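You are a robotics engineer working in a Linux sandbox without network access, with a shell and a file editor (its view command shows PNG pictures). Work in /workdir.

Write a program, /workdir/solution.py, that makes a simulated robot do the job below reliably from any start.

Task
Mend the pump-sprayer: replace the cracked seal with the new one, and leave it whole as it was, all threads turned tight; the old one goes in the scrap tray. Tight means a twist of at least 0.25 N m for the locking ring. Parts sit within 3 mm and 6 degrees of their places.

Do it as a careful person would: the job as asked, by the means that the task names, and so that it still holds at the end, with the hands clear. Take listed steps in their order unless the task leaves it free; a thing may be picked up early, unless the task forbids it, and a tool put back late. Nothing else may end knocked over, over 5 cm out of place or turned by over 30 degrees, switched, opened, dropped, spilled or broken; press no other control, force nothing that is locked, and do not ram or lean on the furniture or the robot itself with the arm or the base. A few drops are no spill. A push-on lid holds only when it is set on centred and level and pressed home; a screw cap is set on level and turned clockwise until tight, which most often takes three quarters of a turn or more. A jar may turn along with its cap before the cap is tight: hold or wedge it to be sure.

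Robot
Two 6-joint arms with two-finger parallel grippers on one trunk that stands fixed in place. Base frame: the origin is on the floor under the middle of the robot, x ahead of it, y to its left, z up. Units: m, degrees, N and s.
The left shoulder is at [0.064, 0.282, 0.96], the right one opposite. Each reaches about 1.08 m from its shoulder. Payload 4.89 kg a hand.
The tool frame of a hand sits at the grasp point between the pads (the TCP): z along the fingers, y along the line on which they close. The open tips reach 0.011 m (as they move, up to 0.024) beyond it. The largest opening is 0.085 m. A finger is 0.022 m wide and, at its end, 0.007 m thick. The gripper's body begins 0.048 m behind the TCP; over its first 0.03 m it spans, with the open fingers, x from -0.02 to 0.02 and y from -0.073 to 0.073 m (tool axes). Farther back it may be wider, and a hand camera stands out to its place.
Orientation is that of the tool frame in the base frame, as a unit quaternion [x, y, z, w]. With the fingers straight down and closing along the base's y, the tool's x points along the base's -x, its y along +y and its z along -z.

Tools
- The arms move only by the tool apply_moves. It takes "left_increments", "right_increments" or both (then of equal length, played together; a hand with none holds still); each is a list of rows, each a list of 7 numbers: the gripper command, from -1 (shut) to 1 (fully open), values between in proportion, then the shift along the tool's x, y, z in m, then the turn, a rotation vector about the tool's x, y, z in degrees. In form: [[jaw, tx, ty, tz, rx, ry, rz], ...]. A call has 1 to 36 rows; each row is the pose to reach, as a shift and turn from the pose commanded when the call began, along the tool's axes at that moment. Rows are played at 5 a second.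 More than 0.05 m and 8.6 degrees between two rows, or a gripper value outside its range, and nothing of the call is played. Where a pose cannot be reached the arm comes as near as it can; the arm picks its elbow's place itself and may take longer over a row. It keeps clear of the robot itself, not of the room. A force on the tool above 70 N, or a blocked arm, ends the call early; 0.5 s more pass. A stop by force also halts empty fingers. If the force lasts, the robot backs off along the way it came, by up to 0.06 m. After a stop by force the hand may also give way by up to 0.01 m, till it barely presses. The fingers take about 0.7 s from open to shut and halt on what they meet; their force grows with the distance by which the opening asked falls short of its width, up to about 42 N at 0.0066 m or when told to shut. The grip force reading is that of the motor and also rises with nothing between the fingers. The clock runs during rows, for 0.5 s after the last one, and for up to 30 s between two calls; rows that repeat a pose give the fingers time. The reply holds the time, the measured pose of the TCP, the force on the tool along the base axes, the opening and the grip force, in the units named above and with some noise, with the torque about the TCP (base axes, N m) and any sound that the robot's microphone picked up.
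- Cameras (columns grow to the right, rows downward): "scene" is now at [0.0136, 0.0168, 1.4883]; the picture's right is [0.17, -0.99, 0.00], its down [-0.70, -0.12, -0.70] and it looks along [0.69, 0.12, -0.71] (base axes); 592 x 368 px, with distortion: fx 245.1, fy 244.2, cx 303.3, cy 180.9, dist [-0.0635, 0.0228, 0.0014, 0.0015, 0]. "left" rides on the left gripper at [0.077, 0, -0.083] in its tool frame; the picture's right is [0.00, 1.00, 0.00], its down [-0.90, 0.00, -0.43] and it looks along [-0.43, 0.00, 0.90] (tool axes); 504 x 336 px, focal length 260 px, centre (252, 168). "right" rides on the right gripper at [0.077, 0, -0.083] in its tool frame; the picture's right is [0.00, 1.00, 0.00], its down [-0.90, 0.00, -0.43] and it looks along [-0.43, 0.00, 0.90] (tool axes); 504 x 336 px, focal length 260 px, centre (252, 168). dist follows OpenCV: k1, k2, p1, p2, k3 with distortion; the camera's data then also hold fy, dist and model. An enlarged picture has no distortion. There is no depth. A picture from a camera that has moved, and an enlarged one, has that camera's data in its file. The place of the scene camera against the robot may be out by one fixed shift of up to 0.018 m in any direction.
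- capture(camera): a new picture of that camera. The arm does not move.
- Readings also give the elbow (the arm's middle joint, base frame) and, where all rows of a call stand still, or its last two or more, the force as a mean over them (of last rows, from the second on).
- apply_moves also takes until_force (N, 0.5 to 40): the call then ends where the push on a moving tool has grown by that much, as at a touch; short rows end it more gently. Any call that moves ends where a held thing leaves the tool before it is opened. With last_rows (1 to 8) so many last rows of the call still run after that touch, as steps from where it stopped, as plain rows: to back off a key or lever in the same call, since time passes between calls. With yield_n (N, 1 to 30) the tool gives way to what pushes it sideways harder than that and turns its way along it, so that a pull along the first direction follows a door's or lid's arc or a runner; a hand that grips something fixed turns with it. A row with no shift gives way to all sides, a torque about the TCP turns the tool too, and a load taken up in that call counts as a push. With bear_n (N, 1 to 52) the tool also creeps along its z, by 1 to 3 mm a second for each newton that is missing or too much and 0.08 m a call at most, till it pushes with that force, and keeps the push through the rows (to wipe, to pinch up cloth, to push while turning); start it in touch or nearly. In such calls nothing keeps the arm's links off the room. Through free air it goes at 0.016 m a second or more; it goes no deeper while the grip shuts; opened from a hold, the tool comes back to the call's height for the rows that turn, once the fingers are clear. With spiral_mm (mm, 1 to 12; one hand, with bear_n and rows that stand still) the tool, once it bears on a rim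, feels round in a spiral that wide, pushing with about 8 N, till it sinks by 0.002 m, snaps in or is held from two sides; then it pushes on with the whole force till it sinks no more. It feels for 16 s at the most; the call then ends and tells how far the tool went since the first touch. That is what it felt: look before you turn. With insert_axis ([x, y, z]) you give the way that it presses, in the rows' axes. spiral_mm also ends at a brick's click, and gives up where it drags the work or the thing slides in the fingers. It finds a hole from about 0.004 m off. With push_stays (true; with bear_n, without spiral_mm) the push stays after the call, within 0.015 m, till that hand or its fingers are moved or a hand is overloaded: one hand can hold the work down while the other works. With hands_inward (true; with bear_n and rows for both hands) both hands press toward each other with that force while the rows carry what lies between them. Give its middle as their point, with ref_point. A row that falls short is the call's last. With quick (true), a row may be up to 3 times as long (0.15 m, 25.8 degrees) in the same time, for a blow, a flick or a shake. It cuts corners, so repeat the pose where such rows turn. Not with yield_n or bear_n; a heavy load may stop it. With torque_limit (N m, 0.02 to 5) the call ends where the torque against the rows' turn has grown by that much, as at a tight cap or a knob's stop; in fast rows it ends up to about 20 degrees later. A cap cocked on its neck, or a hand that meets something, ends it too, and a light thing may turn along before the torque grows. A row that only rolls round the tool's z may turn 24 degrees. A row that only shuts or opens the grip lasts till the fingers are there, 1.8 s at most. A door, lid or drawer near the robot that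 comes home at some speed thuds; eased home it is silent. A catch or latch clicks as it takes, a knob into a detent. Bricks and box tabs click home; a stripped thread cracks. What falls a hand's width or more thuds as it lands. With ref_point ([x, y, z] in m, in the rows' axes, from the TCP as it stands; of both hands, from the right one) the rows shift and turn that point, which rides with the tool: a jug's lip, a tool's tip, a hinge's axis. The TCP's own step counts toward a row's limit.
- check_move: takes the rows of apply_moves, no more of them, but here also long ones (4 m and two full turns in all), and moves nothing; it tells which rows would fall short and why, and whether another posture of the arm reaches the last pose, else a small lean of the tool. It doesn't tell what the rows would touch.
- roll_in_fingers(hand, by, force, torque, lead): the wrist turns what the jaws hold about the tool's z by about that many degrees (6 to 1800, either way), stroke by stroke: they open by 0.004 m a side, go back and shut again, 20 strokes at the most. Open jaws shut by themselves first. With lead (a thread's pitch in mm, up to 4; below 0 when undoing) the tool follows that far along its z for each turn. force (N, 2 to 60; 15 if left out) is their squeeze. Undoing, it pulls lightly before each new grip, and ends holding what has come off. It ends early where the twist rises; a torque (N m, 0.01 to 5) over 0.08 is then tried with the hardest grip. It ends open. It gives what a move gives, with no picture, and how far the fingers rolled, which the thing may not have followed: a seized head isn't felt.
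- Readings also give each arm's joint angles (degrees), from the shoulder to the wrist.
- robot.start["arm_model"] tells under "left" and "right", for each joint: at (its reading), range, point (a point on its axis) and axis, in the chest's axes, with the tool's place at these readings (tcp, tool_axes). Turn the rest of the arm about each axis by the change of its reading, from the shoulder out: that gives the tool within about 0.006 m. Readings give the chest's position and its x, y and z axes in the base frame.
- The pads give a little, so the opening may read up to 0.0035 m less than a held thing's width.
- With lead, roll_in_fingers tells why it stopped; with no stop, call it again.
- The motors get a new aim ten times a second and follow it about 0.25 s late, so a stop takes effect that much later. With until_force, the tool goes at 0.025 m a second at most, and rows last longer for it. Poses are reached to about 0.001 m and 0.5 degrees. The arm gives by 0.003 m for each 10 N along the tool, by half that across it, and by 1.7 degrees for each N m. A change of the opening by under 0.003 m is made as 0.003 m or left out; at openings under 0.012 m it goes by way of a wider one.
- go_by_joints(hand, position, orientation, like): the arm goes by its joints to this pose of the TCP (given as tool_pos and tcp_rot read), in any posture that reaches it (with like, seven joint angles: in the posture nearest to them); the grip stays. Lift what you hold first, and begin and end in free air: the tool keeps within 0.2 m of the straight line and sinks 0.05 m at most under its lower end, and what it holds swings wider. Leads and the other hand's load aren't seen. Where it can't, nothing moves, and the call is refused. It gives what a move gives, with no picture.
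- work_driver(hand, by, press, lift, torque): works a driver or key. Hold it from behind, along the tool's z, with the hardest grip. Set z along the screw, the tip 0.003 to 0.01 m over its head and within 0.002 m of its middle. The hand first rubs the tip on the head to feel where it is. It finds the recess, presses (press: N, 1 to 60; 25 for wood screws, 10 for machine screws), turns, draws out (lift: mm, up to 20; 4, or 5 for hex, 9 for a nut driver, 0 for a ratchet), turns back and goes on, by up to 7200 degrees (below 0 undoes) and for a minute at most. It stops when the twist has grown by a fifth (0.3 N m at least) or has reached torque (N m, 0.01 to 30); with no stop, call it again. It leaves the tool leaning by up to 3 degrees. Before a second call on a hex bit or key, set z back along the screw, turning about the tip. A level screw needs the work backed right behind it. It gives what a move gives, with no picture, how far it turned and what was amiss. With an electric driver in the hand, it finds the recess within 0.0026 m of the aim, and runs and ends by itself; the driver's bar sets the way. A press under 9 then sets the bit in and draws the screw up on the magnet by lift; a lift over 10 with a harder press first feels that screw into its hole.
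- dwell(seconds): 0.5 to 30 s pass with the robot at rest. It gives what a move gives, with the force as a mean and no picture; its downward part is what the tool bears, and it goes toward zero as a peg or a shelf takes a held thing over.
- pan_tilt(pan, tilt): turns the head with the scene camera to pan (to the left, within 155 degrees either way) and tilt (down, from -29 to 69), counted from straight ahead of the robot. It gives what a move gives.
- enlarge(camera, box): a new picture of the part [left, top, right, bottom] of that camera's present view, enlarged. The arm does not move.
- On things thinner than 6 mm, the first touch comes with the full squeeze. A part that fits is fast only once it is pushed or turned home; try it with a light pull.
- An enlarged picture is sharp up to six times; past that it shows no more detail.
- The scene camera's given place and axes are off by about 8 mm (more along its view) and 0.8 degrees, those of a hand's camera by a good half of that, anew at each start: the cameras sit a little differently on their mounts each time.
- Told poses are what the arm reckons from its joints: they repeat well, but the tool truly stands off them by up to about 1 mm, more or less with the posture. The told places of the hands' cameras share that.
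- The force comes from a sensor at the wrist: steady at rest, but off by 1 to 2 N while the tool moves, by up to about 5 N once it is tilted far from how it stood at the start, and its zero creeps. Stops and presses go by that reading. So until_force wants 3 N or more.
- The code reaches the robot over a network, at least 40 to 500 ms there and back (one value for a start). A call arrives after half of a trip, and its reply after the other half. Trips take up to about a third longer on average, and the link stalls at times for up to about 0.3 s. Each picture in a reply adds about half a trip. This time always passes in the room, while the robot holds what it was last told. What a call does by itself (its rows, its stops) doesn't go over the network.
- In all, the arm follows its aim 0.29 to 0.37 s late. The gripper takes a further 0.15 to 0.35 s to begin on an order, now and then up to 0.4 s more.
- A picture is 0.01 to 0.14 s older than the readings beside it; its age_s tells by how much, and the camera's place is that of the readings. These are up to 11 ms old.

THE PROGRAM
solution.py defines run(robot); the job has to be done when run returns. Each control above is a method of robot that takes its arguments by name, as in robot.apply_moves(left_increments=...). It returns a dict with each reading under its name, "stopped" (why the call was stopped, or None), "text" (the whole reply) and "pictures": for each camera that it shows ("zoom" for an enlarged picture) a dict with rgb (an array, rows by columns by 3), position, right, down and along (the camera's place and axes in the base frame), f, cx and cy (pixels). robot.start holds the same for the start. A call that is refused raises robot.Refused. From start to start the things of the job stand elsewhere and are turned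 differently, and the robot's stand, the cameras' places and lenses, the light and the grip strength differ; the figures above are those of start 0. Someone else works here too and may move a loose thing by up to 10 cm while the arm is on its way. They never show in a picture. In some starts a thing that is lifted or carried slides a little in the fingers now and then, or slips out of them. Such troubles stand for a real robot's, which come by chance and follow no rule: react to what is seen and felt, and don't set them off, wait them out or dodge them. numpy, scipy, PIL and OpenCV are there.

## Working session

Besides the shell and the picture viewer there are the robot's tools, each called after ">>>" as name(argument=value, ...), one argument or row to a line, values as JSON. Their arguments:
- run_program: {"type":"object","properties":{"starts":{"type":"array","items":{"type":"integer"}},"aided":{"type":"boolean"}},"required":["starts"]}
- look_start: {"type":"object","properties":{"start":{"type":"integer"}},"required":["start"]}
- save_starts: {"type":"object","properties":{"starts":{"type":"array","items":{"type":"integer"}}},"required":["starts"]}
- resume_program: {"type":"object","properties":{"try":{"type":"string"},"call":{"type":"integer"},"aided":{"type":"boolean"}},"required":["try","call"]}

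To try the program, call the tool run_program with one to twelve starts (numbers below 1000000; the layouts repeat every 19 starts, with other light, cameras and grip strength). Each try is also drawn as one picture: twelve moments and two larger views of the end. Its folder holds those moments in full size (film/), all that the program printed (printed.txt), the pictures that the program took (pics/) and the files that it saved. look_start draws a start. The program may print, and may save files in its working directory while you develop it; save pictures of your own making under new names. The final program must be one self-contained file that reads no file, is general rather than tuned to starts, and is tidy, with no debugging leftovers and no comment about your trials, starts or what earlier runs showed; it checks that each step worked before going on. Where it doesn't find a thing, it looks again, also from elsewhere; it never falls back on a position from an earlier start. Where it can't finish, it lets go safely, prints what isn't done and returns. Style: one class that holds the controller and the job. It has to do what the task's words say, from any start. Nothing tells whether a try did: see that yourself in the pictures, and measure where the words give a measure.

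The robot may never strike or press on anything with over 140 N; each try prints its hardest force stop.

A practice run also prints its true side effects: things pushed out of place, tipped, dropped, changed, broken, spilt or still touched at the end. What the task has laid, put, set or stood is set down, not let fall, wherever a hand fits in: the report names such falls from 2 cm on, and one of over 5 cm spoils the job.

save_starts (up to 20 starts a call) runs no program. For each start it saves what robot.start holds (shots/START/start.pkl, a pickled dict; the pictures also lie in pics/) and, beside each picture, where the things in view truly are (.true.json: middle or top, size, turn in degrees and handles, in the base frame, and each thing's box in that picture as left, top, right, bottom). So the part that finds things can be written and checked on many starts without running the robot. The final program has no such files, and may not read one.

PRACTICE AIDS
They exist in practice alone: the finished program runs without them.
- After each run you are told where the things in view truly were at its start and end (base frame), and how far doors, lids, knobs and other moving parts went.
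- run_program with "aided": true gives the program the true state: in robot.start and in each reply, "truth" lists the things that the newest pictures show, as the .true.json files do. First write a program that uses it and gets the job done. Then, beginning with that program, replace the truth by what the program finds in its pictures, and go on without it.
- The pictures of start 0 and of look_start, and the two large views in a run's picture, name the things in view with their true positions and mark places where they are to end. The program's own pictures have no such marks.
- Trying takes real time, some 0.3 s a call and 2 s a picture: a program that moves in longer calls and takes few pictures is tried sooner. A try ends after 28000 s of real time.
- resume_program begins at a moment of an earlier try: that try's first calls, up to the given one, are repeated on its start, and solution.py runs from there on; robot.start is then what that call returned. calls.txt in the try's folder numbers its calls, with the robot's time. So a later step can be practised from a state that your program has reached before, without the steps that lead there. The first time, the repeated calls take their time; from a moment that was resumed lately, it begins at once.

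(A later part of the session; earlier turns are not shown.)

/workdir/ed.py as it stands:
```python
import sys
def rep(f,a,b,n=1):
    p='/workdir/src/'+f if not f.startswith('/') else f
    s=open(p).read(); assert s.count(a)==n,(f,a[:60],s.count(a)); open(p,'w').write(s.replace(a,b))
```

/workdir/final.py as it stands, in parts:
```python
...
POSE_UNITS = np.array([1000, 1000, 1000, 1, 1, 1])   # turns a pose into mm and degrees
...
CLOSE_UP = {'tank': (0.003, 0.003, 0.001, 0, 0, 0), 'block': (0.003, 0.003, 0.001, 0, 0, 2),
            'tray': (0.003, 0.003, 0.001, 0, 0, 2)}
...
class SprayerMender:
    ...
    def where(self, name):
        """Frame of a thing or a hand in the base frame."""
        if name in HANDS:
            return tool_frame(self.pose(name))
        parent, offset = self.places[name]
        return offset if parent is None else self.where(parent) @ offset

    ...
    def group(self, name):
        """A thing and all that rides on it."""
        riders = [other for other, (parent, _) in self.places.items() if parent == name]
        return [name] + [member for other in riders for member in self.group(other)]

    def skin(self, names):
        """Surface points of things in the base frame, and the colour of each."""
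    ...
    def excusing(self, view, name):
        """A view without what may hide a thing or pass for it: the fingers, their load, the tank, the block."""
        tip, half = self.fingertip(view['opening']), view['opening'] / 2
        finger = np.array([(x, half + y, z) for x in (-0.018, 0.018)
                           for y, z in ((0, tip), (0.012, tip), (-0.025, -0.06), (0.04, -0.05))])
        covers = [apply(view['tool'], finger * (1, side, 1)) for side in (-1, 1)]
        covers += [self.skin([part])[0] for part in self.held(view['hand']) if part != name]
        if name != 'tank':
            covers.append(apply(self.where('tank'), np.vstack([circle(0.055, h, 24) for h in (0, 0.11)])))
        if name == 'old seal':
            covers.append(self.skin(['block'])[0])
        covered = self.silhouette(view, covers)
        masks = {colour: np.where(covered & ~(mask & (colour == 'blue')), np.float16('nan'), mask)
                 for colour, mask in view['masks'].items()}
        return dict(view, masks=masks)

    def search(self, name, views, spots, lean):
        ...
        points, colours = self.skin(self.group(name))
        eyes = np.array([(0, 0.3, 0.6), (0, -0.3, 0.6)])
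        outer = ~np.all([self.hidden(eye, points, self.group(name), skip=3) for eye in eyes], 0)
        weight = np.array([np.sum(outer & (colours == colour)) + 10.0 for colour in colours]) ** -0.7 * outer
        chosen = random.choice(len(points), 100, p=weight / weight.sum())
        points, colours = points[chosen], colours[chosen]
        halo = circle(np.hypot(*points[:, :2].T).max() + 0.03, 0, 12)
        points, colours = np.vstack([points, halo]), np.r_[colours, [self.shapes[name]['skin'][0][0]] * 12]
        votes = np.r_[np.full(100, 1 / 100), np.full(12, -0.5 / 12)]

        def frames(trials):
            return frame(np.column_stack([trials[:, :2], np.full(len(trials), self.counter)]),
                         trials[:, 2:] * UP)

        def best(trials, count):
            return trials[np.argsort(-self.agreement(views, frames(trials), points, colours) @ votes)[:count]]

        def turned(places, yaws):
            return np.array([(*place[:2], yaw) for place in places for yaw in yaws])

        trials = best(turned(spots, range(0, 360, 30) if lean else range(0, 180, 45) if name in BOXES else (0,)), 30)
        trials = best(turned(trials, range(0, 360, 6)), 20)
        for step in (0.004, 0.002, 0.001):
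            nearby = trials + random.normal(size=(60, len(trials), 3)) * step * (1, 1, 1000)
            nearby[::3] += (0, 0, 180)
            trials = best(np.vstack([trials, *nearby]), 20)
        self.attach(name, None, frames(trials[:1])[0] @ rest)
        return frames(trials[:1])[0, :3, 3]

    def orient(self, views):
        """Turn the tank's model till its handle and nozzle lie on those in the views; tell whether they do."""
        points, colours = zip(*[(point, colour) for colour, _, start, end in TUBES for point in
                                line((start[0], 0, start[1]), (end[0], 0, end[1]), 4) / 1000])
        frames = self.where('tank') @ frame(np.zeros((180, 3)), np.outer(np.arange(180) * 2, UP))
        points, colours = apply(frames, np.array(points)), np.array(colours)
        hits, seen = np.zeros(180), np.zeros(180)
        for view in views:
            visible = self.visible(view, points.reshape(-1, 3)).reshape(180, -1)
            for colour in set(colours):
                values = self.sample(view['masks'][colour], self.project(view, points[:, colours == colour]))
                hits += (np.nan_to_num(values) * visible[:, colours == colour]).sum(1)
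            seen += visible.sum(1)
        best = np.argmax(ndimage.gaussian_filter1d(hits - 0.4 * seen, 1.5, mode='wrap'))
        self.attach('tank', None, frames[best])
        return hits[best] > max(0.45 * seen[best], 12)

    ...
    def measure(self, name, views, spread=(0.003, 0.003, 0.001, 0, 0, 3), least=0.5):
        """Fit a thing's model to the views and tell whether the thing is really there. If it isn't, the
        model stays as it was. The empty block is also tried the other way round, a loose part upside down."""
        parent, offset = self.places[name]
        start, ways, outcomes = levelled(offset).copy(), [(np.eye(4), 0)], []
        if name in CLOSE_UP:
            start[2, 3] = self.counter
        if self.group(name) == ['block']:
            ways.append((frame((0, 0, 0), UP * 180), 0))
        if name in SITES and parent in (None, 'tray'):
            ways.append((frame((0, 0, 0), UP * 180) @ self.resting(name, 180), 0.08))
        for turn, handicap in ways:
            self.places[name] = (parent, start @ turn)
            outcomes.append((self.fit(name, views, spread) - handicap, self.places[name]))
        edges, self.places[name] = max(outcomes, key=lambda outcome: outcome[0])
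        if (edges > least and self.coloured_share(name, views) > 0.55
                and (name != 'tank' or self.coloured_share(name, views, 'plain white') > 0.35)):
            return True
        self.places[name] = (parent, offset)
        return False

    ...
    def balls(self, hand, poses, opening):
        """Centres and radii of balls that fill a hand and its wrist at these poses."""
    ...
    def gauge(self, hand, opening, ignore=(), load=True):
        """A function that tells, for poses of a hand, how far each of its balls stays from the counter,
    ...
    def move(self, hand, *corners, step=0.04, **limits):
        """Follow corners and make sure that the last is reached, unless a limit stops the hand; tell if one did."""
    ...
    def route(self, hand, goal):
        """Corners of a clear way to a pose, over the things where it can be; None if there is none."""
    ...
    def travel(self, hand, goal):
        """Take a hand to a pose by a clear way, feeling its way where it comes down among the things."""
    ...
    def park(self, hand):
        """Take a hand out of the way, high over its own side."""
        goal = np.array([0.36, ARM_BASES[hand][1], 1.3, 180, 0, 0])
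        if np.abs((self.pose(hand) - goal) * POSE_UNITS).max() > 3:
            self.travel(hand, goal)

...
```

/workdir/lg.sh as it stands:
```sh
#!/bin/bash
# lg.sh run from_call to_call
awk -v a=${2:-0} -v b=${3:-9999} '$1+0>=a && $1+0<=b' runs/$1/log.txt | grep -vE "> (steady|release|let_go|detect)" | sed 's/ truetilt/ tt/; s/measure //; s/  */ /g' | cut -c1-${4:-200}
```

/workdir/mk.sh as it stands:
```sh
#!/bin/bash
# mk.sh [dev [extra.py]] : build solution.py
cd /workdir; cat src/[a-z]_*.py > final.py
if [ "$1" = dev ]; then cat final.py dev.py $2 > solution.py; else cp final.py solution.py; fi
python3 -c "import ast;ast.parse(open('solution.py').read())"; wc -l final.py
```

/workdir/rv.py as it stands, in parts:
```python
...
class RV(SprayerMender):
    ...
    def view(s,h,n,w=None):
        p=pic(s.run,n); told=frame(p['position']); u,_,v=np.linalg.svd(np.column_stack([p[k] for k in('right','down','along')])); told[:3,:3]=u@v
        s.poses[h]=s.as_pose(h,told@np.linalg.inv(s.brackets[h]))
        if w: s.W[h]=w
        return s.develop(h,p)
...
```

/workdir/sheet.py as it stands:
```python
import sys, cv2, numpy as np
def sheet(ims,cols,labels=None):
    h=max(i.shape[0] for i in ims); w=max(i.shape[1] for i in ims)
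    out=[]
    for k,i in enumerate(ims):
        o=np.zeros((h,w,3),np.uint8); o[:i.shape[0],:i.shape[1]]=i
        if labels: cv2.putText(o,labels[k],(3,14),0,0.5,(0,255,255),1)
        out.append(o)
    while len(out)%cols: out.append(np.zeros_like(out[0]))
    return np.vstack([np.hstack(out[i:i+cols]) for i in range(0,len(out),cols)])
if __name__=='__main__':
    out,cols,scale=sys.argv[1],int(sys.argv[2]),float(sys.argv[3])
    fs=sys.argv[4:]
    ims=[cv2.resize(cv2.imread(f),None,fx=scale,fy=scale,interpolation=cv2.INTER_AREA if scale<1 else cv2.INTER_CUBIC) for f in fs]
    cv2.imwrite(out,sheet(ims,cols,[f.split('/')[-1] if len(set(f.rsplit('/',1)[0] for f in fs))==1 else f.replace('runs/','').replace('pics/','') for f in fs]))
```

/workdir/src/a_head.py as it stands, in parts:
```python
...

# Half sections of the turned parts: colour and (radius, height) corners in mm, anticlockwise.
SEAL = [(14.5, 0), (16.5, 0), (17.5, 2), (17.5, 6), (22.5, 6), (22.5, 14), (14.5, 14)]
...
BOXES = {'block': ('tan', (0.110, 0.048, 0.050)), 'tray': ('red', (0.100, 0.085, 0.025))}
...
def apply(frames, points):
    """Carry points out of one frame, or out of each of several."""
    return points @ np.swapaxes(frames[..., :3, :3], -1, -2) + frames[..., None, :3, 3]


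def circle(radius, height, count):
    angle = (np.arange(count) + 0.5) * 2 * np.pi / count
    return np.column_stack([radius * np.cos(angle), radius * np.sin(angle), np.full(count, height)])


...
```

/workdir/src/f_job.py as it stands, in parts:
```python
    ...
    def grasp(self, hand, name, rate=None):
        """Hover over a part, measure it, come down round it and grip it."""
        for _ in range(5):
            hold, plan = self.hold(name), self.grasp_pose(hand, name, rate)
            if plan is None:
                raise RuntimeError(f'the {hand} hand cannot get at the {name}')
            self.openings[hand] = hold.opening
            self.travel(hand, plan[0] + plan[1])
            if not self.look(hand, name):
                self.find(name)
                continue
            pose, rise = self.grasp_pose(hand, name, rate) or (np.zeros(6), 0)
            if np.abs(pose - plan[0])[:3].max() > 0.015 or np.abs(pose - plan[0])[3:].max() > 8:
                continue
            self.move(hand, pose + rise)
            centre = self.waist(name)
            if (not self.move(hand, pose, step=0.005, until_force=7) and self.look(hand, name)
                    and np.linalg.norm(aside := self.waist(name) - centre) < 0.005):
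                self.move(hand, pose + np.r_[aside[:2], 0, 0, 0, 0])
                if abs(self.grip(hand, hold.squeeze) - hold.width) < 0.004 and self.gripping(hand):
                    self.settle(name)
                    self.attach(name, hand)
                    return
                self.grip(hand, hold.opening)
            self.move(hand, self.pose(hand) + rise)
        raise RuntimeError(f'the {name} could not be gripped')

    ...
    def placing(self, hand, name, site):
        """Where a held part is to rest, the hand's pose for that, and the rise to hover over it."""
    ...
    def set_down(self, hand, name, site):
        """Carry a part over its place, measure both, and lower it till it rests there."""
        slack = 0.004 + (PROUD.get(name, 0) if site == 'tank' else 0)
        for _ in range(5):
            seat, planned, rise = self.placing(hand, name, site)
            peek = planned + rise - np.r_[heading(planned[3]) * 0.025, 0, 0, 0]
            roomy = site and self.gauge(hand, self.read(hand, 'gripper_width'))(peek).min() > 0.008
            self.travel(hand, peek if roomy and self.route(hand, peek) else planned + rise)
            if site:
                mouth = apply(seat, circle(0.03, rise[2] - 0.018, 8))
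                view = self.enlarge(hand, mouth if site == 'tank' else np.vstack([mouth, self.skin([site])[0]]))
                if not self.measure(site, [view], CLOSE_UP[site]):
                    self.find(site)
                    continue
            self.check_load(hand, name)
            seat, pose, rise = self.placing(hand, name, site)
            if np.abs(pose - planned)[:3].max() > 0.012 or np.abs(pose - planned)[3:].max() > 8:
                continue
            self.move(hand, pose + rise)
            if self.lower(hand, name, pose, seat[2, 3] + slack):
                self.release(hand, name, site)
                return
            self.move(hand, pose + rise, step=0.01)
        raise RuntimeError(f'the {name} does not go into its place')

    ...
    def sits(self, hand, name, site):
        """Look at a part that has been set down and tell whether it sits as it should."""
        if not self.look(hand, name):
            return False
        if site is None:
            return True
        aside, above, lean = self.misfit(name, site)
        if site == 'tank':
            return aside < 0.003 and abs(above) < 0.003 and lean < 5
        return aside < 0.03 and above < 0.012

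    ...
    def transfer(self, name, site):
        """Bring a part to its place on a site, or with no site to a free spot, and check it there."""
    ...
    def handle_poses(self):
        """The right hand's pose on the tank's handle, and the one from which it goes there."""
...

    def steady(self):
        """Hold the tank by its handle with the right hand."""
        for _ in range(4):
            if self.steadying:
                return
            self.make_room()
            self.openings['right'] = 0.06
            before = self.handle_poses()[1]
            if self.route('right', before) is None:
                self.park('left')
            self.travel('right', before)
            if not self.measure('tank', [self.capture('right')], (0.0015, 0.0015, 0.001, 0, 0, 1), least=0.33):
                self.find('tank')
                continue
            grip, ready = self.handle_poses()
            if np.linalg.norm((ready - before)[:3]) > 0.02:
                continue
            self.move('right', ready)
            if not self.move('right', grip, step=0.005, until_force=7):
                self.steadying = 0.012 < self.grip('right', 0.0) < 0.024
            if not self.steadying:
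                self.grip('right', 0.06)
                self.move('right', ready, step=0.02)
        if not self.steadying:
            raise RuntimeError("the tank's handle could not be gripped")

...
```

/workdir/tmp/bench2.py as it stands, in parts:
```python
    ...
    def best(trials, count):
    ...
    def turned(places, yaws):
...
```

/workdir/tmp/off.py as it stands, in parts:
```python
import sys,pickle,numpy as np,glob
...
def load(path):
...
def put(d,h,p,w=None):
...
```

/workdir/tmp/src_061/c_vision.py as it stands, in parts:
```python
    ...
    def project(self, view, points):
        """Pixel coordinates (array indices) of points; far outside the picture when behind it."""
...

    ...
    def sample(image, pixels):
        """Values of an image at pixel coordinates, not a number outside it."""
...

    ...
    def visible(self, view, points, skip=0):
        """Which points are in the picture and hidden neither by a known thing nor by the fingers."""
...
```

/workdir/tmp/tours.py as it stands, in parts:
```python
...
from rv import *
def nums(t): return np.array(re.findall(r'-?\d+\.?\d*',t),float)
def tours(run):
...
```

View /workdir/tmp/a.png

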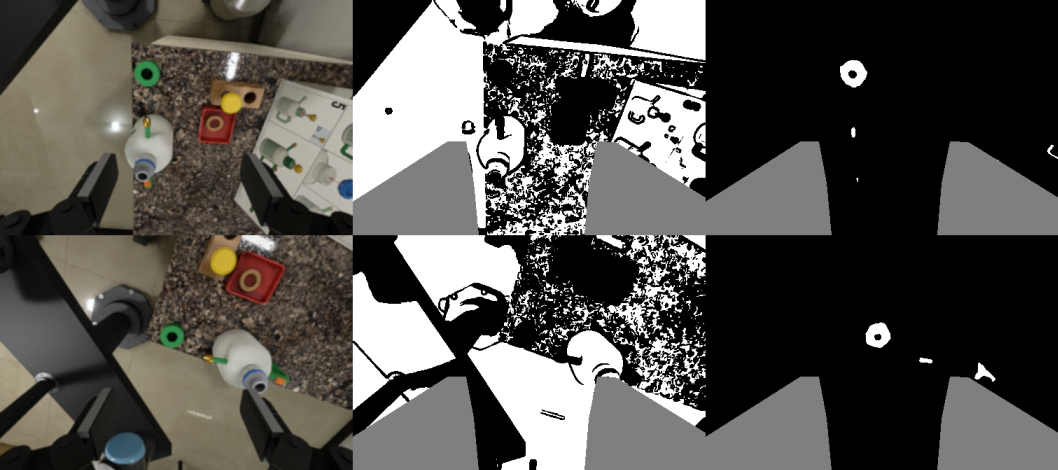

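```bash
cd /workdir && cp -r src tmp/src_082 && cat > tmp/p.py <<'E'
from ed import rep
rep('c_vision.py','''        """A view without what may hide a thing or pass for it: the fingers, their load, the tank, the block."""''',
'''        """A view without what may hide a thing or pass for it: the fingers, their load, things of its colours."""''')
rep('c_vision.py','''        if name != 'tank':
            covers.append(apply(self.where('tank'), np.vstack([circle(0.055, h, 24) for h in (0, 0.11)])))
        if name == 'old seal':
            covers.append(self.skin(['block'])[0])
''','''        if name != 'tank':
            covers.append(apply(self.where('tank'), np.vstack([circle(0.055, h, 24) for h in (0, 0.11)])))
        covers += [self.skin([other])[0] for other in LOOKALIKES.get(name, ()) if other not in self.group(name)]
''')
rep('a_head.py','''# Half sections of the turned parts''','''# What may pass for a thing, or a part of it, by its colour.
LOOKALIKES = {'old seal': ('block',), 'tank': ('ring', 'plunger')}

# Half sections of the turned parts''')
rep('c_vision.py','''        votes = np.r_[np.full(100, 1 / 100), np.full(12, -0.5 / 12)]
''','''        votes = np.r_[np.full(100, 1 / 100), np.full(12, 0 if name == 'tank' else -0.5 / 12)]   # much else is white
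''')
rep('c_vision.py','''        trials = best(turned(spots, range(0, 360, 30) if lean else range(0, 180, 45) if name in BOXES else (0,)), 30)
''','''        yaws = range(0, 360, 20) if lean or name == 'tank' else range(0, 180, 45) if name in BOXES else (0,)
        trials = best(turned(spots, yaws), 30)
''')
rep('c_vision.py','''            visible = self.visible(view, points.reshape(-1, 3)).reshape(180, -1)
            for colour in set(colours):
                values = self.sample(view['masks'][colour], self.project(view, points[:, colours == colour]))
                hits += (np.nan_to_num(values) * visible[:, colours == colour]).sum(1)
            seen += visible.sum(1)
''','''            visible = self.visible(view, points.reshape(-1, 3)).reshape(180, -1)
            masks = self.excusing(view, 'tank')['masks']
            for colour in set(colours):
                values = self.sample(masks[colour], self.project(view, points[:, colours == colour]))
                hits += (np.nan_to_num(values) * visible[:, colours == colour]).sum(1)
                seen += (np.isfinite(values) & visible[:, colours == colour]).sum(1)
''')
rep('c_vision.py',"'plain white') > 0.35","'plain white') > 0.45")
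E
PYTHONPATH=.:$PYTHONPATH python3 tmp/p.py && ./mk.sh dev && time OMP_NUM_THREADS=1 OPENBLAS_NUM_THREADS=1 python3 tmp/bench.py
```

```text
Traceback (most recent call last):
  File "/workdir/tmp/p.py", line 2, in <module>
    rep('c_vision.py','''        """A view without what may hide a thing or pass for it: the fingers, their load, the tank, the block."""''',
    ~~~^^^^^^^^^^^^^^^^^^^^^^^^^^^^^^^^^^^^^^^^^^^^^^^^^^^^^^^^^^^^^^^^^^^^^^^^^^^^^^^^^^^^^^^^^^^^^^^^^^^^^^^^^^^^^^^^^^^^^^^^^^^^^^^^^^^^^^
  File "/workdir/ed.py", line 4, in rep
    s=open(p).read(); assert s.count(a)==n,(f,a[:60],s.count(a)); open(p,'w').write(s.replace(a,b))
                             ^^^^^^^^^^^^^
AssertionError: ('c_vision.py', '        """A view without what may hide a thing or pass for ', 0)
```

```bash
cd /workdir && grep -n "def excusing\|def search\|def orient\|def measure(" src/*.py; sed -i "s/'c_vision.py'/'d_survey.py'/" tmp/p.py; PYTHONPATH=.:$PYTHONPATH python3 tmp/p.py && ./mk.sh dev && time OMP_NUM_THREADS=1 OPENBLAS_NUM_THREADS=1 python3 tmp/bench.py
```

```text
src/d_survey.py:15:    def excusing(self, view, name):
src/d_survey.py:31:    def search(self, name, views, spots, lean):
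src/d_survey.py:67:    def orient(self, views):
src/d_survey.py:97:    def measure(self, name, views, spread=(0.003, 0.003, 0.001, 0, 0, 3), least=0.5):
1672 final.py
050_384:217r k0 -Y-- | 061_413:149l k1 -Y-- | 080_411:235l k2 -Y-- | 080_413:94l k2 -Y-- | 082_448:119l k2 -Y-- | 082_448:249l k1 -Y--
36 two views 30 all views 36 false 0 cpu 21.836776090333338
real	6m46.630s
user	12m58.702s
sys	0m16.679s
```

```bash
cd /workdir && ./lg.sh 082_start448 101 120 135 | grep -vE "travel|!!" | head -24; echo ....; ./lg.sh 082_start448 236 310 135 | grep -vE "travel|!!|> " | head -44
```

```text
 101 290.8 tank on None: ok e0.77 c0.90 at [596.7 140.5 910.2] lean 0.0 moved [ 0.1 -0.2 -0.2] p0.87 
 101 290.8 ring on tank: ok e0.95 c0.98 at [ 597.1 140.6 1052.9] lean 0.8 moved [ 0.2 -0. 0.1] rel [ 0.1 0.3 142.6] 
 103 295.0 grip left 0.0 -> 0.0547 N 31.4 F [ 0.6 -0.3 -0.2]
 105 306.9 screw 278.0 False az 305.9 z 1079.5 T [-0.09, -0.04, 0.0] F [-0.2 -3.3 -0.1]
 105 306.9 lift [0.0, 0.0, 44.96]
 106 310.5 guarded left free short [-0.8 0.6 0.1] z 1124.6 F [ 0.2 -0.1 -0.1]
 107 310.5 ring on left: ok e0.88 c0.95 at [ 596.1 142.3 1099.5] lean 1.0 moved [-0.8 1.4 -0.9] rel [-1.7 -0.6 25.1] w 55.2 N 31.3
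 107 310.5 > set_down left ring None
 109 325.9 guarded left free short [-0.2 0.1 0.2] z 965.4 F [0.4 0.5 0. ]
 110 325.9 ring on left: ok e0.93 c0.97 at [549.3 -54. 940.4] lean 0.3 moved [-0.3 1. 0.1] rel [-1.2 0.4 25. ] w 55.2 N 31.4
 112 328.9 ring on left: ok e0.89 c0.96 at [550. -54.8 940.7] lean 0.3 moved [-0.6 0.4 0.4] rel [-0.5 0.4 24.5] w 55.2 N 31.3
 114 331.7 ring on left: ok e0.93 c0.97 at [550.5 -54.7 939.8] lean 0.4 moved [ 0.5 0.4 -0.4] rel [-0.8 0.9 24.9] w 55.2 N 31.7
 116 334.5 ring on left: ok e0.88 c0.96 at [549.1 -55. 940.1] lean 0.3 moved [-0.3 0.1 0.1] rel [-0.5 0.8 24.8] w 55.2 N 31.3
 118 348.5 guarded left free short [ 0.4 -0. 0. ] z 964.9 F [0.4 0.2 0.1]
 119 348.5 ring on left: ok e0.92 c0.97 at [476.3 170. 939.8] lean 0.3 moved [ 0.9 0. -0.3] rel [-1.3 0.8 25.1] w 55.2 N 31.8
 119 348.5 RAISE set_down RuntimeError('the ring does not go into its place')
 119 348.5 > review
....
 236 588.1 lift [0.0, 0.0, 56.74]
 237 592.3 guarded left free short [-0.6 0.4 0.2] z 1086.0 F [-0.1 0.6 -0.6]
 238 592.3 barrel on left: ok e0.87 c0.94 at [445.3 277.3 971.8] lean 1.2 moved [-0.9 -0.8 -0.7] rel [ 1.4 -0.2 114.2] w 26.9 N 32.0
 240 596.1 tank on None: ok e0.77 c0.88 at [596.3 140.8 909.9] lean 0.0 moved [ 1. 0.4 -1.4] p0.75 
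 241 596.1 barrel on left: ok e0.82 c0.99 at [ 614.8 157.6 1081.3] lean 0.6 moved [0.1 0.9 0.5] rel [ 0.8 0.4 113.8] w 26.9 N 31.6
 243 600.4 guarded left stop short [ 0.1 -0.1 84.7] z 1175.6 F [ 0.6 0.5 -0.1]
 246 627.9 guarded left stop short [-0.3 0.6 7.6] z 1098.5 F [0.2 1.6 1.5]
 249 631.8 tank on None: ok e0.66 c0.95 at [595.9 143.5 908.5] lean 0.0 moved [-0.5 2.7 -1.4] p0.78 
 249 631.8 barrel on tank: ok e0.97 c0.99 at [597.3 140.3 984.4] lean 0.6 moved [-0.1 0. 1. ] rel [ 3.5 -0.1 75.8] 
 262 657.0 tank on None: ok e0.67 c0.87 at [595.8 143.5 908.5] lean 0.0 moved [-0.1 -0. 0. ] p0.70 
 262 657.0 tank on None: ok e0.67 c0.87 at [595.8 143.5 908.5] lean 0.0 moved [ 0. 0. -0.] p0.70 
 262 657.0 ring on tank: FAIL e0.01 c-1.00 at [ 595.8 143.5 1046.1] lean 0.0 moved [0. 0. 0.] rel [ 0. -0. 137.6] 
 262 657.0 ring on None: ok e0.93 c0.96 at [549.3 -55.1 910.3] lean 0.4 moved [0. 0. 0.2] 
 262 657.0 block on None: ok e0.88 c0.97 at [426.6 257.7 910.3] lean 0.0 moved [-0.1 0.1 -0. ] 
 262 657.0 tray on None: ok e0.79 c0.83 at [327.4 105.3 910.7] lean 0.0 moved [-2.1 -1.3 1.3] 
 264 676.7 guarded right free short [0.3 0.1 0. ] z 1026.7 F [2.2 0. 1. ]
 265 676.7 tank on None: ok e0.65 c0.77 at [595.1 143.9 909.5] lean 0.0 moved [-0.7 0.5 1. ] p0.69 
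 267 682.8 guarded right free short [-0.2 0.8 0.1] z 987.6 F [1.7 0.2 1.2]
 270 689.5 tank on None: ok e0.58 c0.89 at [596.3 140.7 911.5] lean 0.0 moved [ 1.2 -3.2 2. ] p0.68 
 270 689.5 barrel on tank: ok e0.92 c0.99 at [596.9 138. 985.5] lean 1.2 moved [ 0.1 1.2 -1.9] rel [ 2.7 -0.6 74. ] 
 272 694.5 guarded left free short [-0.1 0.1 0.2] z 1099.6 F [0.4 0.3 0.7]
 273 694.5 tank on None: ok e0.76 c0.90 at [596.3 140.6 911.6] lean 0.0 moved [ 0. -0.1 0.1] p0.75 
 273 694.5 barrel on tank: ok e0.88 c1.00 at [597. 139.2 985.5] lean 0.8 moved [ 1.2 -0.3 -0.1] rel [ 1.6 0. 73.9] 
 275 698.8 lift [0.0, 0.0, 30.0]
 276 701.5 guarded left free short [-0.4 0. -0.5] z 1129.3 F [ 0.6 -0.3 -0.9]
 277 701.5 new seal on tank: ok e0.98 c0.98 at [ 597.2 140.5 1053.4] lean 0.1 moved [ 0.8 -0.8 0.1] rel [ 0.4 0.7 141.8] 
 277 701.5 lift [0.12, -0.27, 15.5]
 278 703.9 guarded left free short [-0.1 0.2 0.2] z 1145.0 F [ 0.3 0. -0.8]
 279 703.9 new seal on tank: ok e0.96 c0.98 at [ 597.1 140.5 1053.3] lean 0.1 moved [-0.1 -0. -0.1] rel [ 0.4 0.6 141.7] 
 279 703.9 lift [0.21, -0.01, 14.8]
 280 706.3 guarded left free short [-0. -0.1 0.2] z 1160.0 F [ 0.7 -0.4 -0.6]
 281 706.3 new seal on tank: ok e0.83 c1.00 at [ 596.1 140.5 1053.2] lean 0.1 moved [-1. -0. -0.1] rel [ -0. -0.2 141.6] 
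 281 706.3 lift [-0.23, 0.13, 34.06]
 282 709.7 guarded left free short [ 0. -0.2 -0.4] z 1193.7 F [ 0.5 -0.4 -0.3]
 283 709.7 new seal on tank: ok e0.87 c0.98 at [ 596.6 140.5 1053.2] lean 0.1 moved [ 0.5 -0. 0. ] rel [ 0.2 0.2 141.6] 
 284 709.7 barrel on left: ok e0.89 c1.00 at [ 595.1 140.6 1077.6] lean 1.0 moved [-1.9 0.2 0.4] rel [ 0.4 1.3 116.1] w 25.9 N 32.0
 286 711.9 tank on None: ok e0.67 c0.89 at [596.8 141. 909.7] lean 0.0 moved [ 0.5 0.4 -1.9] p0.74 
 287 711.9 barrel on left: ok e0.86 c1.00 at [ 621.9 138.3 1079.9] lean 0.4 moved [ 0.4 -0.7 0.5] rel [ -0.1 0.7 115.7] w 25.9 N 31.5
 289 716.1 guarded left stop short [-0.1 0.4 85. ] z 1177.7 F [ 0.7 0.1 -0.8]
 292 743.5 guarded left stop short [-0.1 0.1 7. ] z 1099.7 F [0.7 0.6 1.1]
 295 747.2 tank on None: ok e0.71 c0.89 at [594.4 140.3 911.4] lean 0.0 moved [-2.4 -0.7 1.8] p0.72 
 295 747.2 barrel on tank: ok e0.96 c0.99 at [595.1 140.2 984.8] lean 0.2 moved [ 0.9 0.2 -1.1] rel [ 0.4 0.5 73.3] 
 300 769.3 guarded left free short [0.1 0.2 0.3] z 979.6 F [0.8 0. 1.1]
 301 769.3 ring on None: FAIL e0.03 c-1.00 at [549.2 -55.1 910.3] lean 0.0 moved [0. 0. 0.] 
```

```bash
cd /workdir && ./lg.sh 082_start456 222 247 135 | grep -vE "!!" | head -30; echo ....; ./lg.sh 082_start458 189 235 135 | grep -vE "travel|> " | head -24
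```

```text
 222 549.9 guarded right free short [-0.1 -0.5 0.1] z 1028.4 F [-1.6 0.6 -3.2]
 223 549.9 tank on None: ok e0.59 c0.75 at [670.4 64.7 909.7] lean 0.0 moved [ 0.8 0.5 -0.5] p0.68 
 225 554.5 guarded right stop short [ 5.6 -22.7 16.6] z 1004.3 F [-1. 0.3 -3.2]
 226 556.1 grip right 0.06 -> 0.0604 N 0.1 F [-1.1 0.3 -3.2]
 227 557.9 > make_room
 227 557.9 travel right [ 711.7 -91.2 1027.8 284.8 55. -0. ]
 229 559.2 tank on None: ok e0.60 c0.77 at [670.3 65.5 909.5] lean 0.0 moved [-0.1 0.8 -0.2] p0.70 
 231 563.9 guarded right stop short [ 6. -21.2 14.5] z 1002.0 F [-0.2 0.6 -3.9]
 232 565.5 grip right 0.06 -> 0.0604 N 0.1 F [-0.4 0.4 -3. ]
 233 567.2 > make_room
 233 567.2 travel right [ 711.3 -90.5 1027.7 284.7 55. -0. ]
 235 568.6 tank on None: ok e0.61 c0.78 at [670.4 65.6 909.7] lean 0.0 moved [0.1 0.1 0.1] p0.70 
 237 573.3 guarded right stop short [ 5.7 -18.7 13.1] z 1000.8 F [-0.4 0.6 -3.7]
 238 574.8 grip right 0.06 -> 0.0604 N 0.0 F [-0.2 0.3 -3.5]
 239 576.5 > make_room
 239 576.5 travel right [ 711.3 -90.5 1027.8 284.7 55. -0. ]
 241 577.9 tank on None: ok e0.59 c0.77 at [670.3 65.7 909.8] lean 0.0 moved [-0.1 0.1 0.2] p0.70 
 243 582.8 guarded right stop short [ 4.4 -18.4 12.9] z 1000.7 F [ 1. -0.1 -4.6]
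 244 584.3 grip right 0.06 -> 0.0604 N 0.1 F [ 0.2 0. -4.3]
 245 586.1 RAISE steady RuntimeError("the tank's handle could not be gripped")
 245 586.1 > review
 245 586.1 travel right [ 360. -420. 1300. 180. 0. 0.]
 246 592.2 travel left [ 596.2 108.7 1270.2 149.9 0. 0. ]
....
 189 498.2 tank on None: ok e0.73 c0.84 at [666.9 -15.2 911. ] lean 0.0 moved [-2.5 -1.7 1.4] p0.61 
 192 513.3 guarded left free short [ 0.3 0.2 -0.1] z 1110.6 F [-0.8 -0.3 -0.1]
 193 513.3 tank on None: ok e0.63 c0.87 at [667.6 -14.1 909.2] lean 0.0 moved [ 0.7 1.2 -1.8] p0.79 
 194 513.3 new seal on left: ok e0.97 c1.00 at [ 691.7 -16.8 1082.5] lean 0.5 moved [-0.5 0.1 -1. ] rel [ 1.8 -0.5 28.1] w 32.1 N 5.9
 196 518.0 guarded left stop short [ 0. -0.2 9.9] z 1084.6 F [ 0. -0.5 0.9]
 199 522.0 tank on None: ok e0.65 c0.93 at [666.5 -14.5 910.4] lean 0.0 moved [-1.1 -0.4 1.2] p0.78 
 199 522.0 new seal on tank: ok e0.97 c0.99 at [ 667.5 -14.6 1055.1] lean 1.7 moved [ 1.6 0.5 -2.5] rel [ 0.2 1. 144.8] 
 202 529.1 guarded left stop short [ 0. 0. 12.5] z 1091.1 F [0.1 0.4 1.2]
 205 532.7 tank on None: ok e0.74 c0.94 at [666.7 -14.7 910.4] lean 0.0 moved [ 0.2 -0.2 0. ] p0.79 
 205 532.7 new seal on tank: ok e0.96 c1.00 at [ 668.2 -14.7 1054. ] lean 1.2 moved [ 0.5 0.1 -1.1] rel [ 0.3 1.5 143.7] 
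 207 541.4 guarded left free short [0.7 0.5 0. ] z 1075.0 F [-0.6 -0.1 -0.5]
 208 541.4 block on None: ok e0.92 c0.90 at [497. 256.1 910.2] lean 0.0 moved [ 0. -0.2 -0. ] 
 208 541.4 barrel on block: ok e0.94 c0.87 at [517.6 276.5 916.3] lean 0.3 moved [0.5 0.1 0.3] rel [29. -0.3 6.1] 
 210 546.2 guarded left free short [-0.1 -0.2 1.1] z 1031.4 F [-0.8 0.1 -0.2]
 211 546.2 block on None: ok e0.93 c0.96 at [497.4 256.1 909.7] lean 0.0 moved [ 0.4 0. -0.5] 
 211 546.2 barrel on block: ok e0.98 c0.92 at [517.7 276.6 916. ] lean 0.2 moved [0.2 0.1 0.2] rel [28.8 -0.1 6.3] 
 213 550.3 lift [0.0, 0.0, 55.7]
 214 551.9 !! apply_moves ['stopped in row 6 (left hand): the held thing left the tool; the commanded pose is now the measured one']
 214 551.9 RAISE take RuntimeError('the left hand was stopped: stopped in row 6 (left hand): the held thing left the tool; the commande
 214 551.9 RAISE take_upright RuntimeError('the left hand was stopped: stopped in row 6 (left hand): the held thing left the tool; the 
 227 577.9 tank on None: ok e0.78 c0.92 at [666.6 -15. 911.1] lean 0.0 moved [-0. -0.4 0.7] p0.70 
 227 577.9 tank on None: ok e0.78 c0.92 at [666.6 -14.9 911.2] lean 0.0 moved [-0. 0.1 0.1] p0.70 
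 227 577.9 barrel on tank: FAIL e0.39 c-1.00 at [666.6 -14.9 983.6] lean 0.0 moved [0. 0. 0.] rel [-0. -0. 72.4] 
 227 577.9 block on None: ok e0.84 c0.97 at [497.3 255.7 909.7] lean 0.0 moved [-0.1 -0.4 0. ] 
```

```bash
cd /workdir && python3 sheet.py tmp/a.png 3 0.8 runs/082_start456/m223_tank.jpg runs/082_start456/m241_tank.jpg $(ls runs/082_start456/m26[0-9]_tank.jpg | head -1); grep -E "measure tank|> (transfer|steady|find|press)" runs/082_start456/log.txt | awk '$1>=140 && $1<=275' | sed 's/measure //; s/  */ /g; s/lean 0.0//' | cut -c1-100 | head -24; grep "travel right" runs/082_start456/log.txt | awk '$1>40 && $1<290' | sed 's/  */ /g' | grep " 55\." | cut -c1-80 | uniq -f3
```

```text
 141 367.9 > transfer old seal tray
 141 367.9 > steady
 144 374.5 tank on None: ok e0.68 c0.88 at [669.6 64.3 909.5]  moved [ 0.1 -0. -0.3] p0.70 
 147 379.3 tank on None: ok e0.68 c0.89 at [669.6 64.2 908.7]  moved [-0.1 -0. -0.7] p0.74 
 167 423.6 > transfer new seal tank
 180 454.6 tank on None: ok e0.95 c0.91 at [669.5 64.7 909.6]  moved [-0. 0.5 0.9] p0.75 
 185 462.9 > press_seal left
 186 462.9 tank on None: ok e0.61 c0.94 at [669.2 63.8 908.3]  moved [-0.3 -0.9 -1.4] p0.81 
 192 473.7 tank on None: ok e0.68 c0.95 at [669.5 64. 908.7]  moved [0.3 0.1 0.4] p0.82 
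 192 473.7 > transfer barrel tank
 204 498.6 tank on None: ok e0.85 c0.90 at [669.2 64. 910. ]  moved [-0.3 0.1 1.3] p0.74 
 210 510.4 tank on None: ok e0.74 c0.96 at [669.6 64.2 910.1]  moved [0.4 0.1 0.1] p0.79 
 210 510.4 > transfer ring tank
 220 533.2 > steady
 223 549.9 tank on None: ok e0.59 c0.75 at [670.4 64.7 909.7]  moved [ 0.8 0.5 -0.5] p0.68 
 229 559.2 tank on None: ok e0.60 c0.77 at [670.3 65.5 909.5]  moved [-0.1 0.8 -0.2] p0.70 
 235 568.6 tank on None: ok e0.61 c0.78 at [670.4 65.6 909.7]  moved [0.1 0.1 0.1] p0.70 
 241 577.9 tank on None: ok e0.59 c0.77 at [670.3 65.7 909.8]  moved [-0.1 0.1 0.2] p0.70 
 259 617.8 tank on None: ok e0.60 c0.69 at [669.9 64.8 909.1]  moved [-0.4 -0.9 -0.7] p0.53 
 259 617.8 > steady
 262 638.5 tank on None: ok e0.58 c0.79 at [670.2 64.4 909.6]  moved [ 0.2 -0.4 0.5] p0.70 
 268 652.9 tank on None: ok e0.68 c0.86 at [670.6 64.7 909.4]  moved [ 0.4 0.3 -0.2] p0.76 
 273 662.1 > steady
 275 666.7 tank on None: ok e0.85 c0.84 at [670. 64.1 910. ]  moved [-0.6 -0.5 0.6] p0.75 
 47 142.0 travel right [ 715.4 -90.7 1029.2 285.9 55. -0. ]
 220 533.2 travel right [ 710.2 -91.9 1028.3 284.6 55. 0. ]
 227 557.9 travel right [ 711.7 -91.2 1027.8 284.8 55. -0. ]
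 233 567.2 travel right [ 711.3 -90.5 1027.7 284.7 55. -0. ]
 239 576.5 travel right [ 711.3 -90.5 1027.8 284.7 55. -0. ]
 259 617.8 travel right [ 710.6 -91.3 1027.3 284.6 55. -0. ]
```

View /workdir/tmp/a.png

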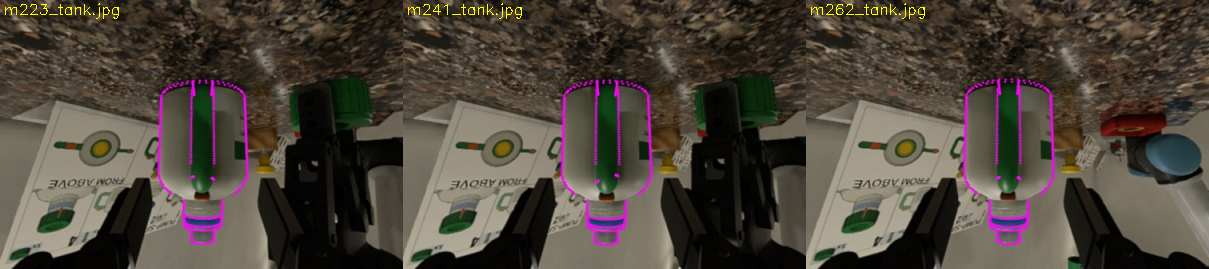

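```bash
cd /workdir && ./lg.sh 082_start456 210 221 120 | grep -E "travel|ring on left|guarded" | tail -4; cat > tmp/t1.py <<'E'
from off import *
import re
run='runs/082_start456'; d=load(run+'/state_210_transfer.pkl')
L=[l for l in open(run+'/log.txt') if l.split()[0].isdigit() and 210<=int(l.split()[0])<=220]
g=np.array(re.findall(r'-?\d+\.?\d*',[l for l in L if 'travel left' in l][-1].split('[')[1]),float)/POSE_UNITS
g[2]=.965; put(d,'left',g,.055); print(g*POSE_UNITS)
grip,ready=d.handle_poses()
G=d.gauge('right',.06,d.group('tank')+['ring'])(np.linspace(ready,grip,6)); print(G.min(1)*1000,G.argmin(1))
c,r=d.balls('right',grip,.06); c2,r2=d.balls('left',g,.055); D=np.linalg.norm(c[:,None]-c2,axis=-1)-r[:,None]-r2; print(D.min()*1000,np.unravel_index(D.argmin(),D.shape),c2[-3:]*1000,c[-3:]*1000)
E
PYTHONPATH=tmp:$PYTHONPATH python3 tmp/t1.py
```

```text
 215 526.7 guarded left free short [-0.7 0.1 0.4] z 935.0 F [ 0.3 1.1 -0.5]
 219 533.2 guarded left free short [-0.2 0. 0.3] z 964.4 F [-0.1 0.7 -0.4]
 220 533.2 ring on left: ok e0.90 c0.96 at [593.2 -55.2 939.6] lean 0.2 moved [ 0.3 0.2 -1.3] rel [-0.8 0.6 24.8] w 56.9
 220 533.2 travel right [ 710.2 -91.9 1028.3 284.6 55. 0. ]
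[593.2 -55.5 965.  241.3   0.    0. ]
[  1.3  -3.1  -8.1 -15.9 -20.9 -21. ] [0 0 4 5 5 6]
-5.9865287700998016 (np.int64(6), np.int64(14)) [[ 576.5  110.7 1207. ]
 [ 507.7   -4.3 1207. ]
 [ 593.2  -55.5 1207. ]] [[ 660.3 -369.9 1150.5]
 [ 649.2 -236.4 1150.5]
 [ 745.7 -228.3 1126.9]]
```

```bash
cd /workdir && cat > tmp/p.py <<'E'
from ed import rep
rep('f_job.py','''            before = self.handle_poses()[1]
            if self.route('right', before) is None:
                self.park('left')
''','''            grip, before = self.handle_poses()
            gaps = self.gauge('right', 0.06, self.group('tank'))(np.linspace(before, grip, 4))
            if gaps.min() < 0.005 or self.route('right', before) is None:
                self.park('left')
''')
rep('f_job.py','''            if np.abs(pose - planned)[:3].max() > 0.012 or np.abs(pose - planned)[3:].max() > 8:
                continue
            self.move(hand, pose + rise)
''','''            if np.abs(pose - planned)[:3].max() < 0.012 and np.abs(pose - planned)[3:].max() < 8:
                self.move(hand, pose + rise)
            elif site is None:
                self.travel(hand, pose + rise)
            else:
                continue
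''')
rep('f_job.py',"return aside < 0.003 and abs(above) < 0.003 and lean < 5","return aside < 0.005 and abs(above) < 0.003 and lean < 5")
E
PYTHONPATH=.:$PYTHONPATH python3 tmp/p.py && ./mk.sh dev && cat > tmp/t1.py <<'E'
from off import *
out=[]
for f in sorted(glob.glob('runs/08[12]*/state_*transfer.pkl'))[::8]:
    d=load(f); put(d,'left',np.array([.36,.42,1.3,180,0,0])); grip,ready=d.handle_poses()
    out.append(d.gauge('right',.06,d.group('tank'))(np.linspace(ready,grip,4)).min()*1000)
print(np.array(out))
E
PYTHONPATH=tmp:$PYTHONPATH python3 tmp/t1.py; for r in runs/08[12]_*; do grep -B3 -A1 "FAIL" $r/log.txt | grep FAIL | sed 's/measure //; s/  */ /g' | awk -v r=${r##*start} '{n++; if(n<=3) s=s" ["$1" "$3" "$4" "$5" "$6" "$7" "$8" "$9"]"} END{if(n) print r,n,s}'; done | cut -c1-200
```

```text
1676 final.py
[29.6 29.1 28.6 29.9 29.2 29.4 29.4 29.1 29.7 27.9 29.2 29.5 27.6 29.3 29.4 27.9 27.9 28.2 28.3 27.8 27.3 27.7 28.8 27.8]
431 1  [60 new seal on tank: FAIL e0.00 c-1.00]
432 2  [157 new seal on None: FAIL e0.00 c-1.00] [161 new seal on tank: FAIL e0.00 c-1.00]
434 1  [166 tank on None: FAIL e0.20 c-1.00 at]
437 1  [180 tank on None: FAIL e0.33 c-1.00 at]
441 2  [61 new seal on tank: FAIL e0.00 c-1.00] [200 tank on None: FAIL e0.50 c-1.00 at]
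445 1  [306 tank on None: FAIL e0.43 c-1.00 at]
448 4  [132 new seal on tank: FAIL e0.00 c-1.00] [262 ring on tank: FAIL e0.01 c-1.00 at] [301 ring on None: FAIL e0.03 c-1.00 at]
449 21  [180 tank on None: FAIL e0.39 c-1.00 at] [184 tank on None: FAIL e0.60 c0.81 at] [184 tank on None: FAIL e0.62 c0.75 at]
450 1  [61 new seal on tank: FAIL e0.00 c-1.00]
453 1  [292 tank on None: FAIL e0.48 c-1.00 at]
458 4  [179 tank on None: FAIL e0.39 c-1.00 at] [183 tank on None: FAIL e0.55 c0.76 at] [227 barrel on tank: FAIL e0.39 c-1.00 at]
460 1  [61 new seal on tank: FAIL e0.00 c-1.00]
```

```bash
cd /workdir && python3 sheet.py tmp/a.png 4 0.65 runs/081_start445/m306_tank_FAIL.jpg runs/081_start445/m314_tank.jpg runs/081_start441/m200_tank_FAIL.jpg runs/082_start453/m292_tank_FAIL.jpg; cat runs/08[12]*/log.txt | grep "measure tank.*: ok" | grep -oE " e[0-9.]+" | tr -d ' e' | sort -n | awk '{a[NR]=$1} END{print NR, a[int(NR*.01)],a[int(NR*.03)],a[int(NR*.1)],a[int(NR*.5)]}'
```

```text
885 0.53 0.56 0.61 0.73
```

View /workdir/tmp/a.png

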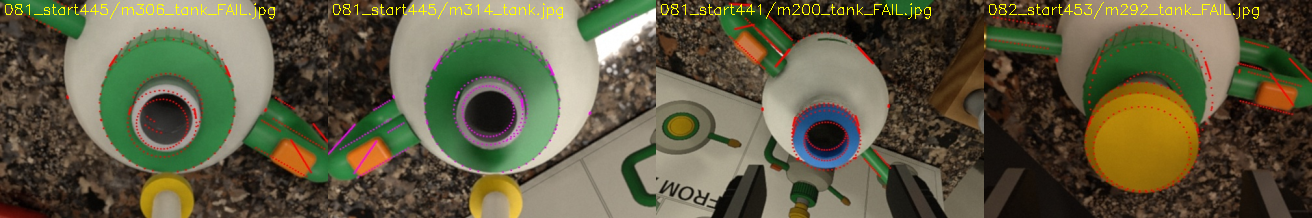

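```bash
cd /workdir && cat > tmp/p.py <<'E'
from ed import rep
rep('f_job.py','''        for _ in range(5):
            seat, planned, rise = self.placing(hand, name, site)
''','''        for least in (0.5, 0.4, 0.35, 0.35, 0.35):
            seat, planned, rise = self.placing(hand, name, site)
''')
rep('f_job.py',"if not self.measure(site, [view], CLOSE_UP[site]):","if not self.measure(site, [view], CLOSE_UP[site], least):")
E
PYTHONPATH=.:$PYTHONPATH python3 tmp/p.py && ./mk.sh dev
```

```text
1676 final.py
```

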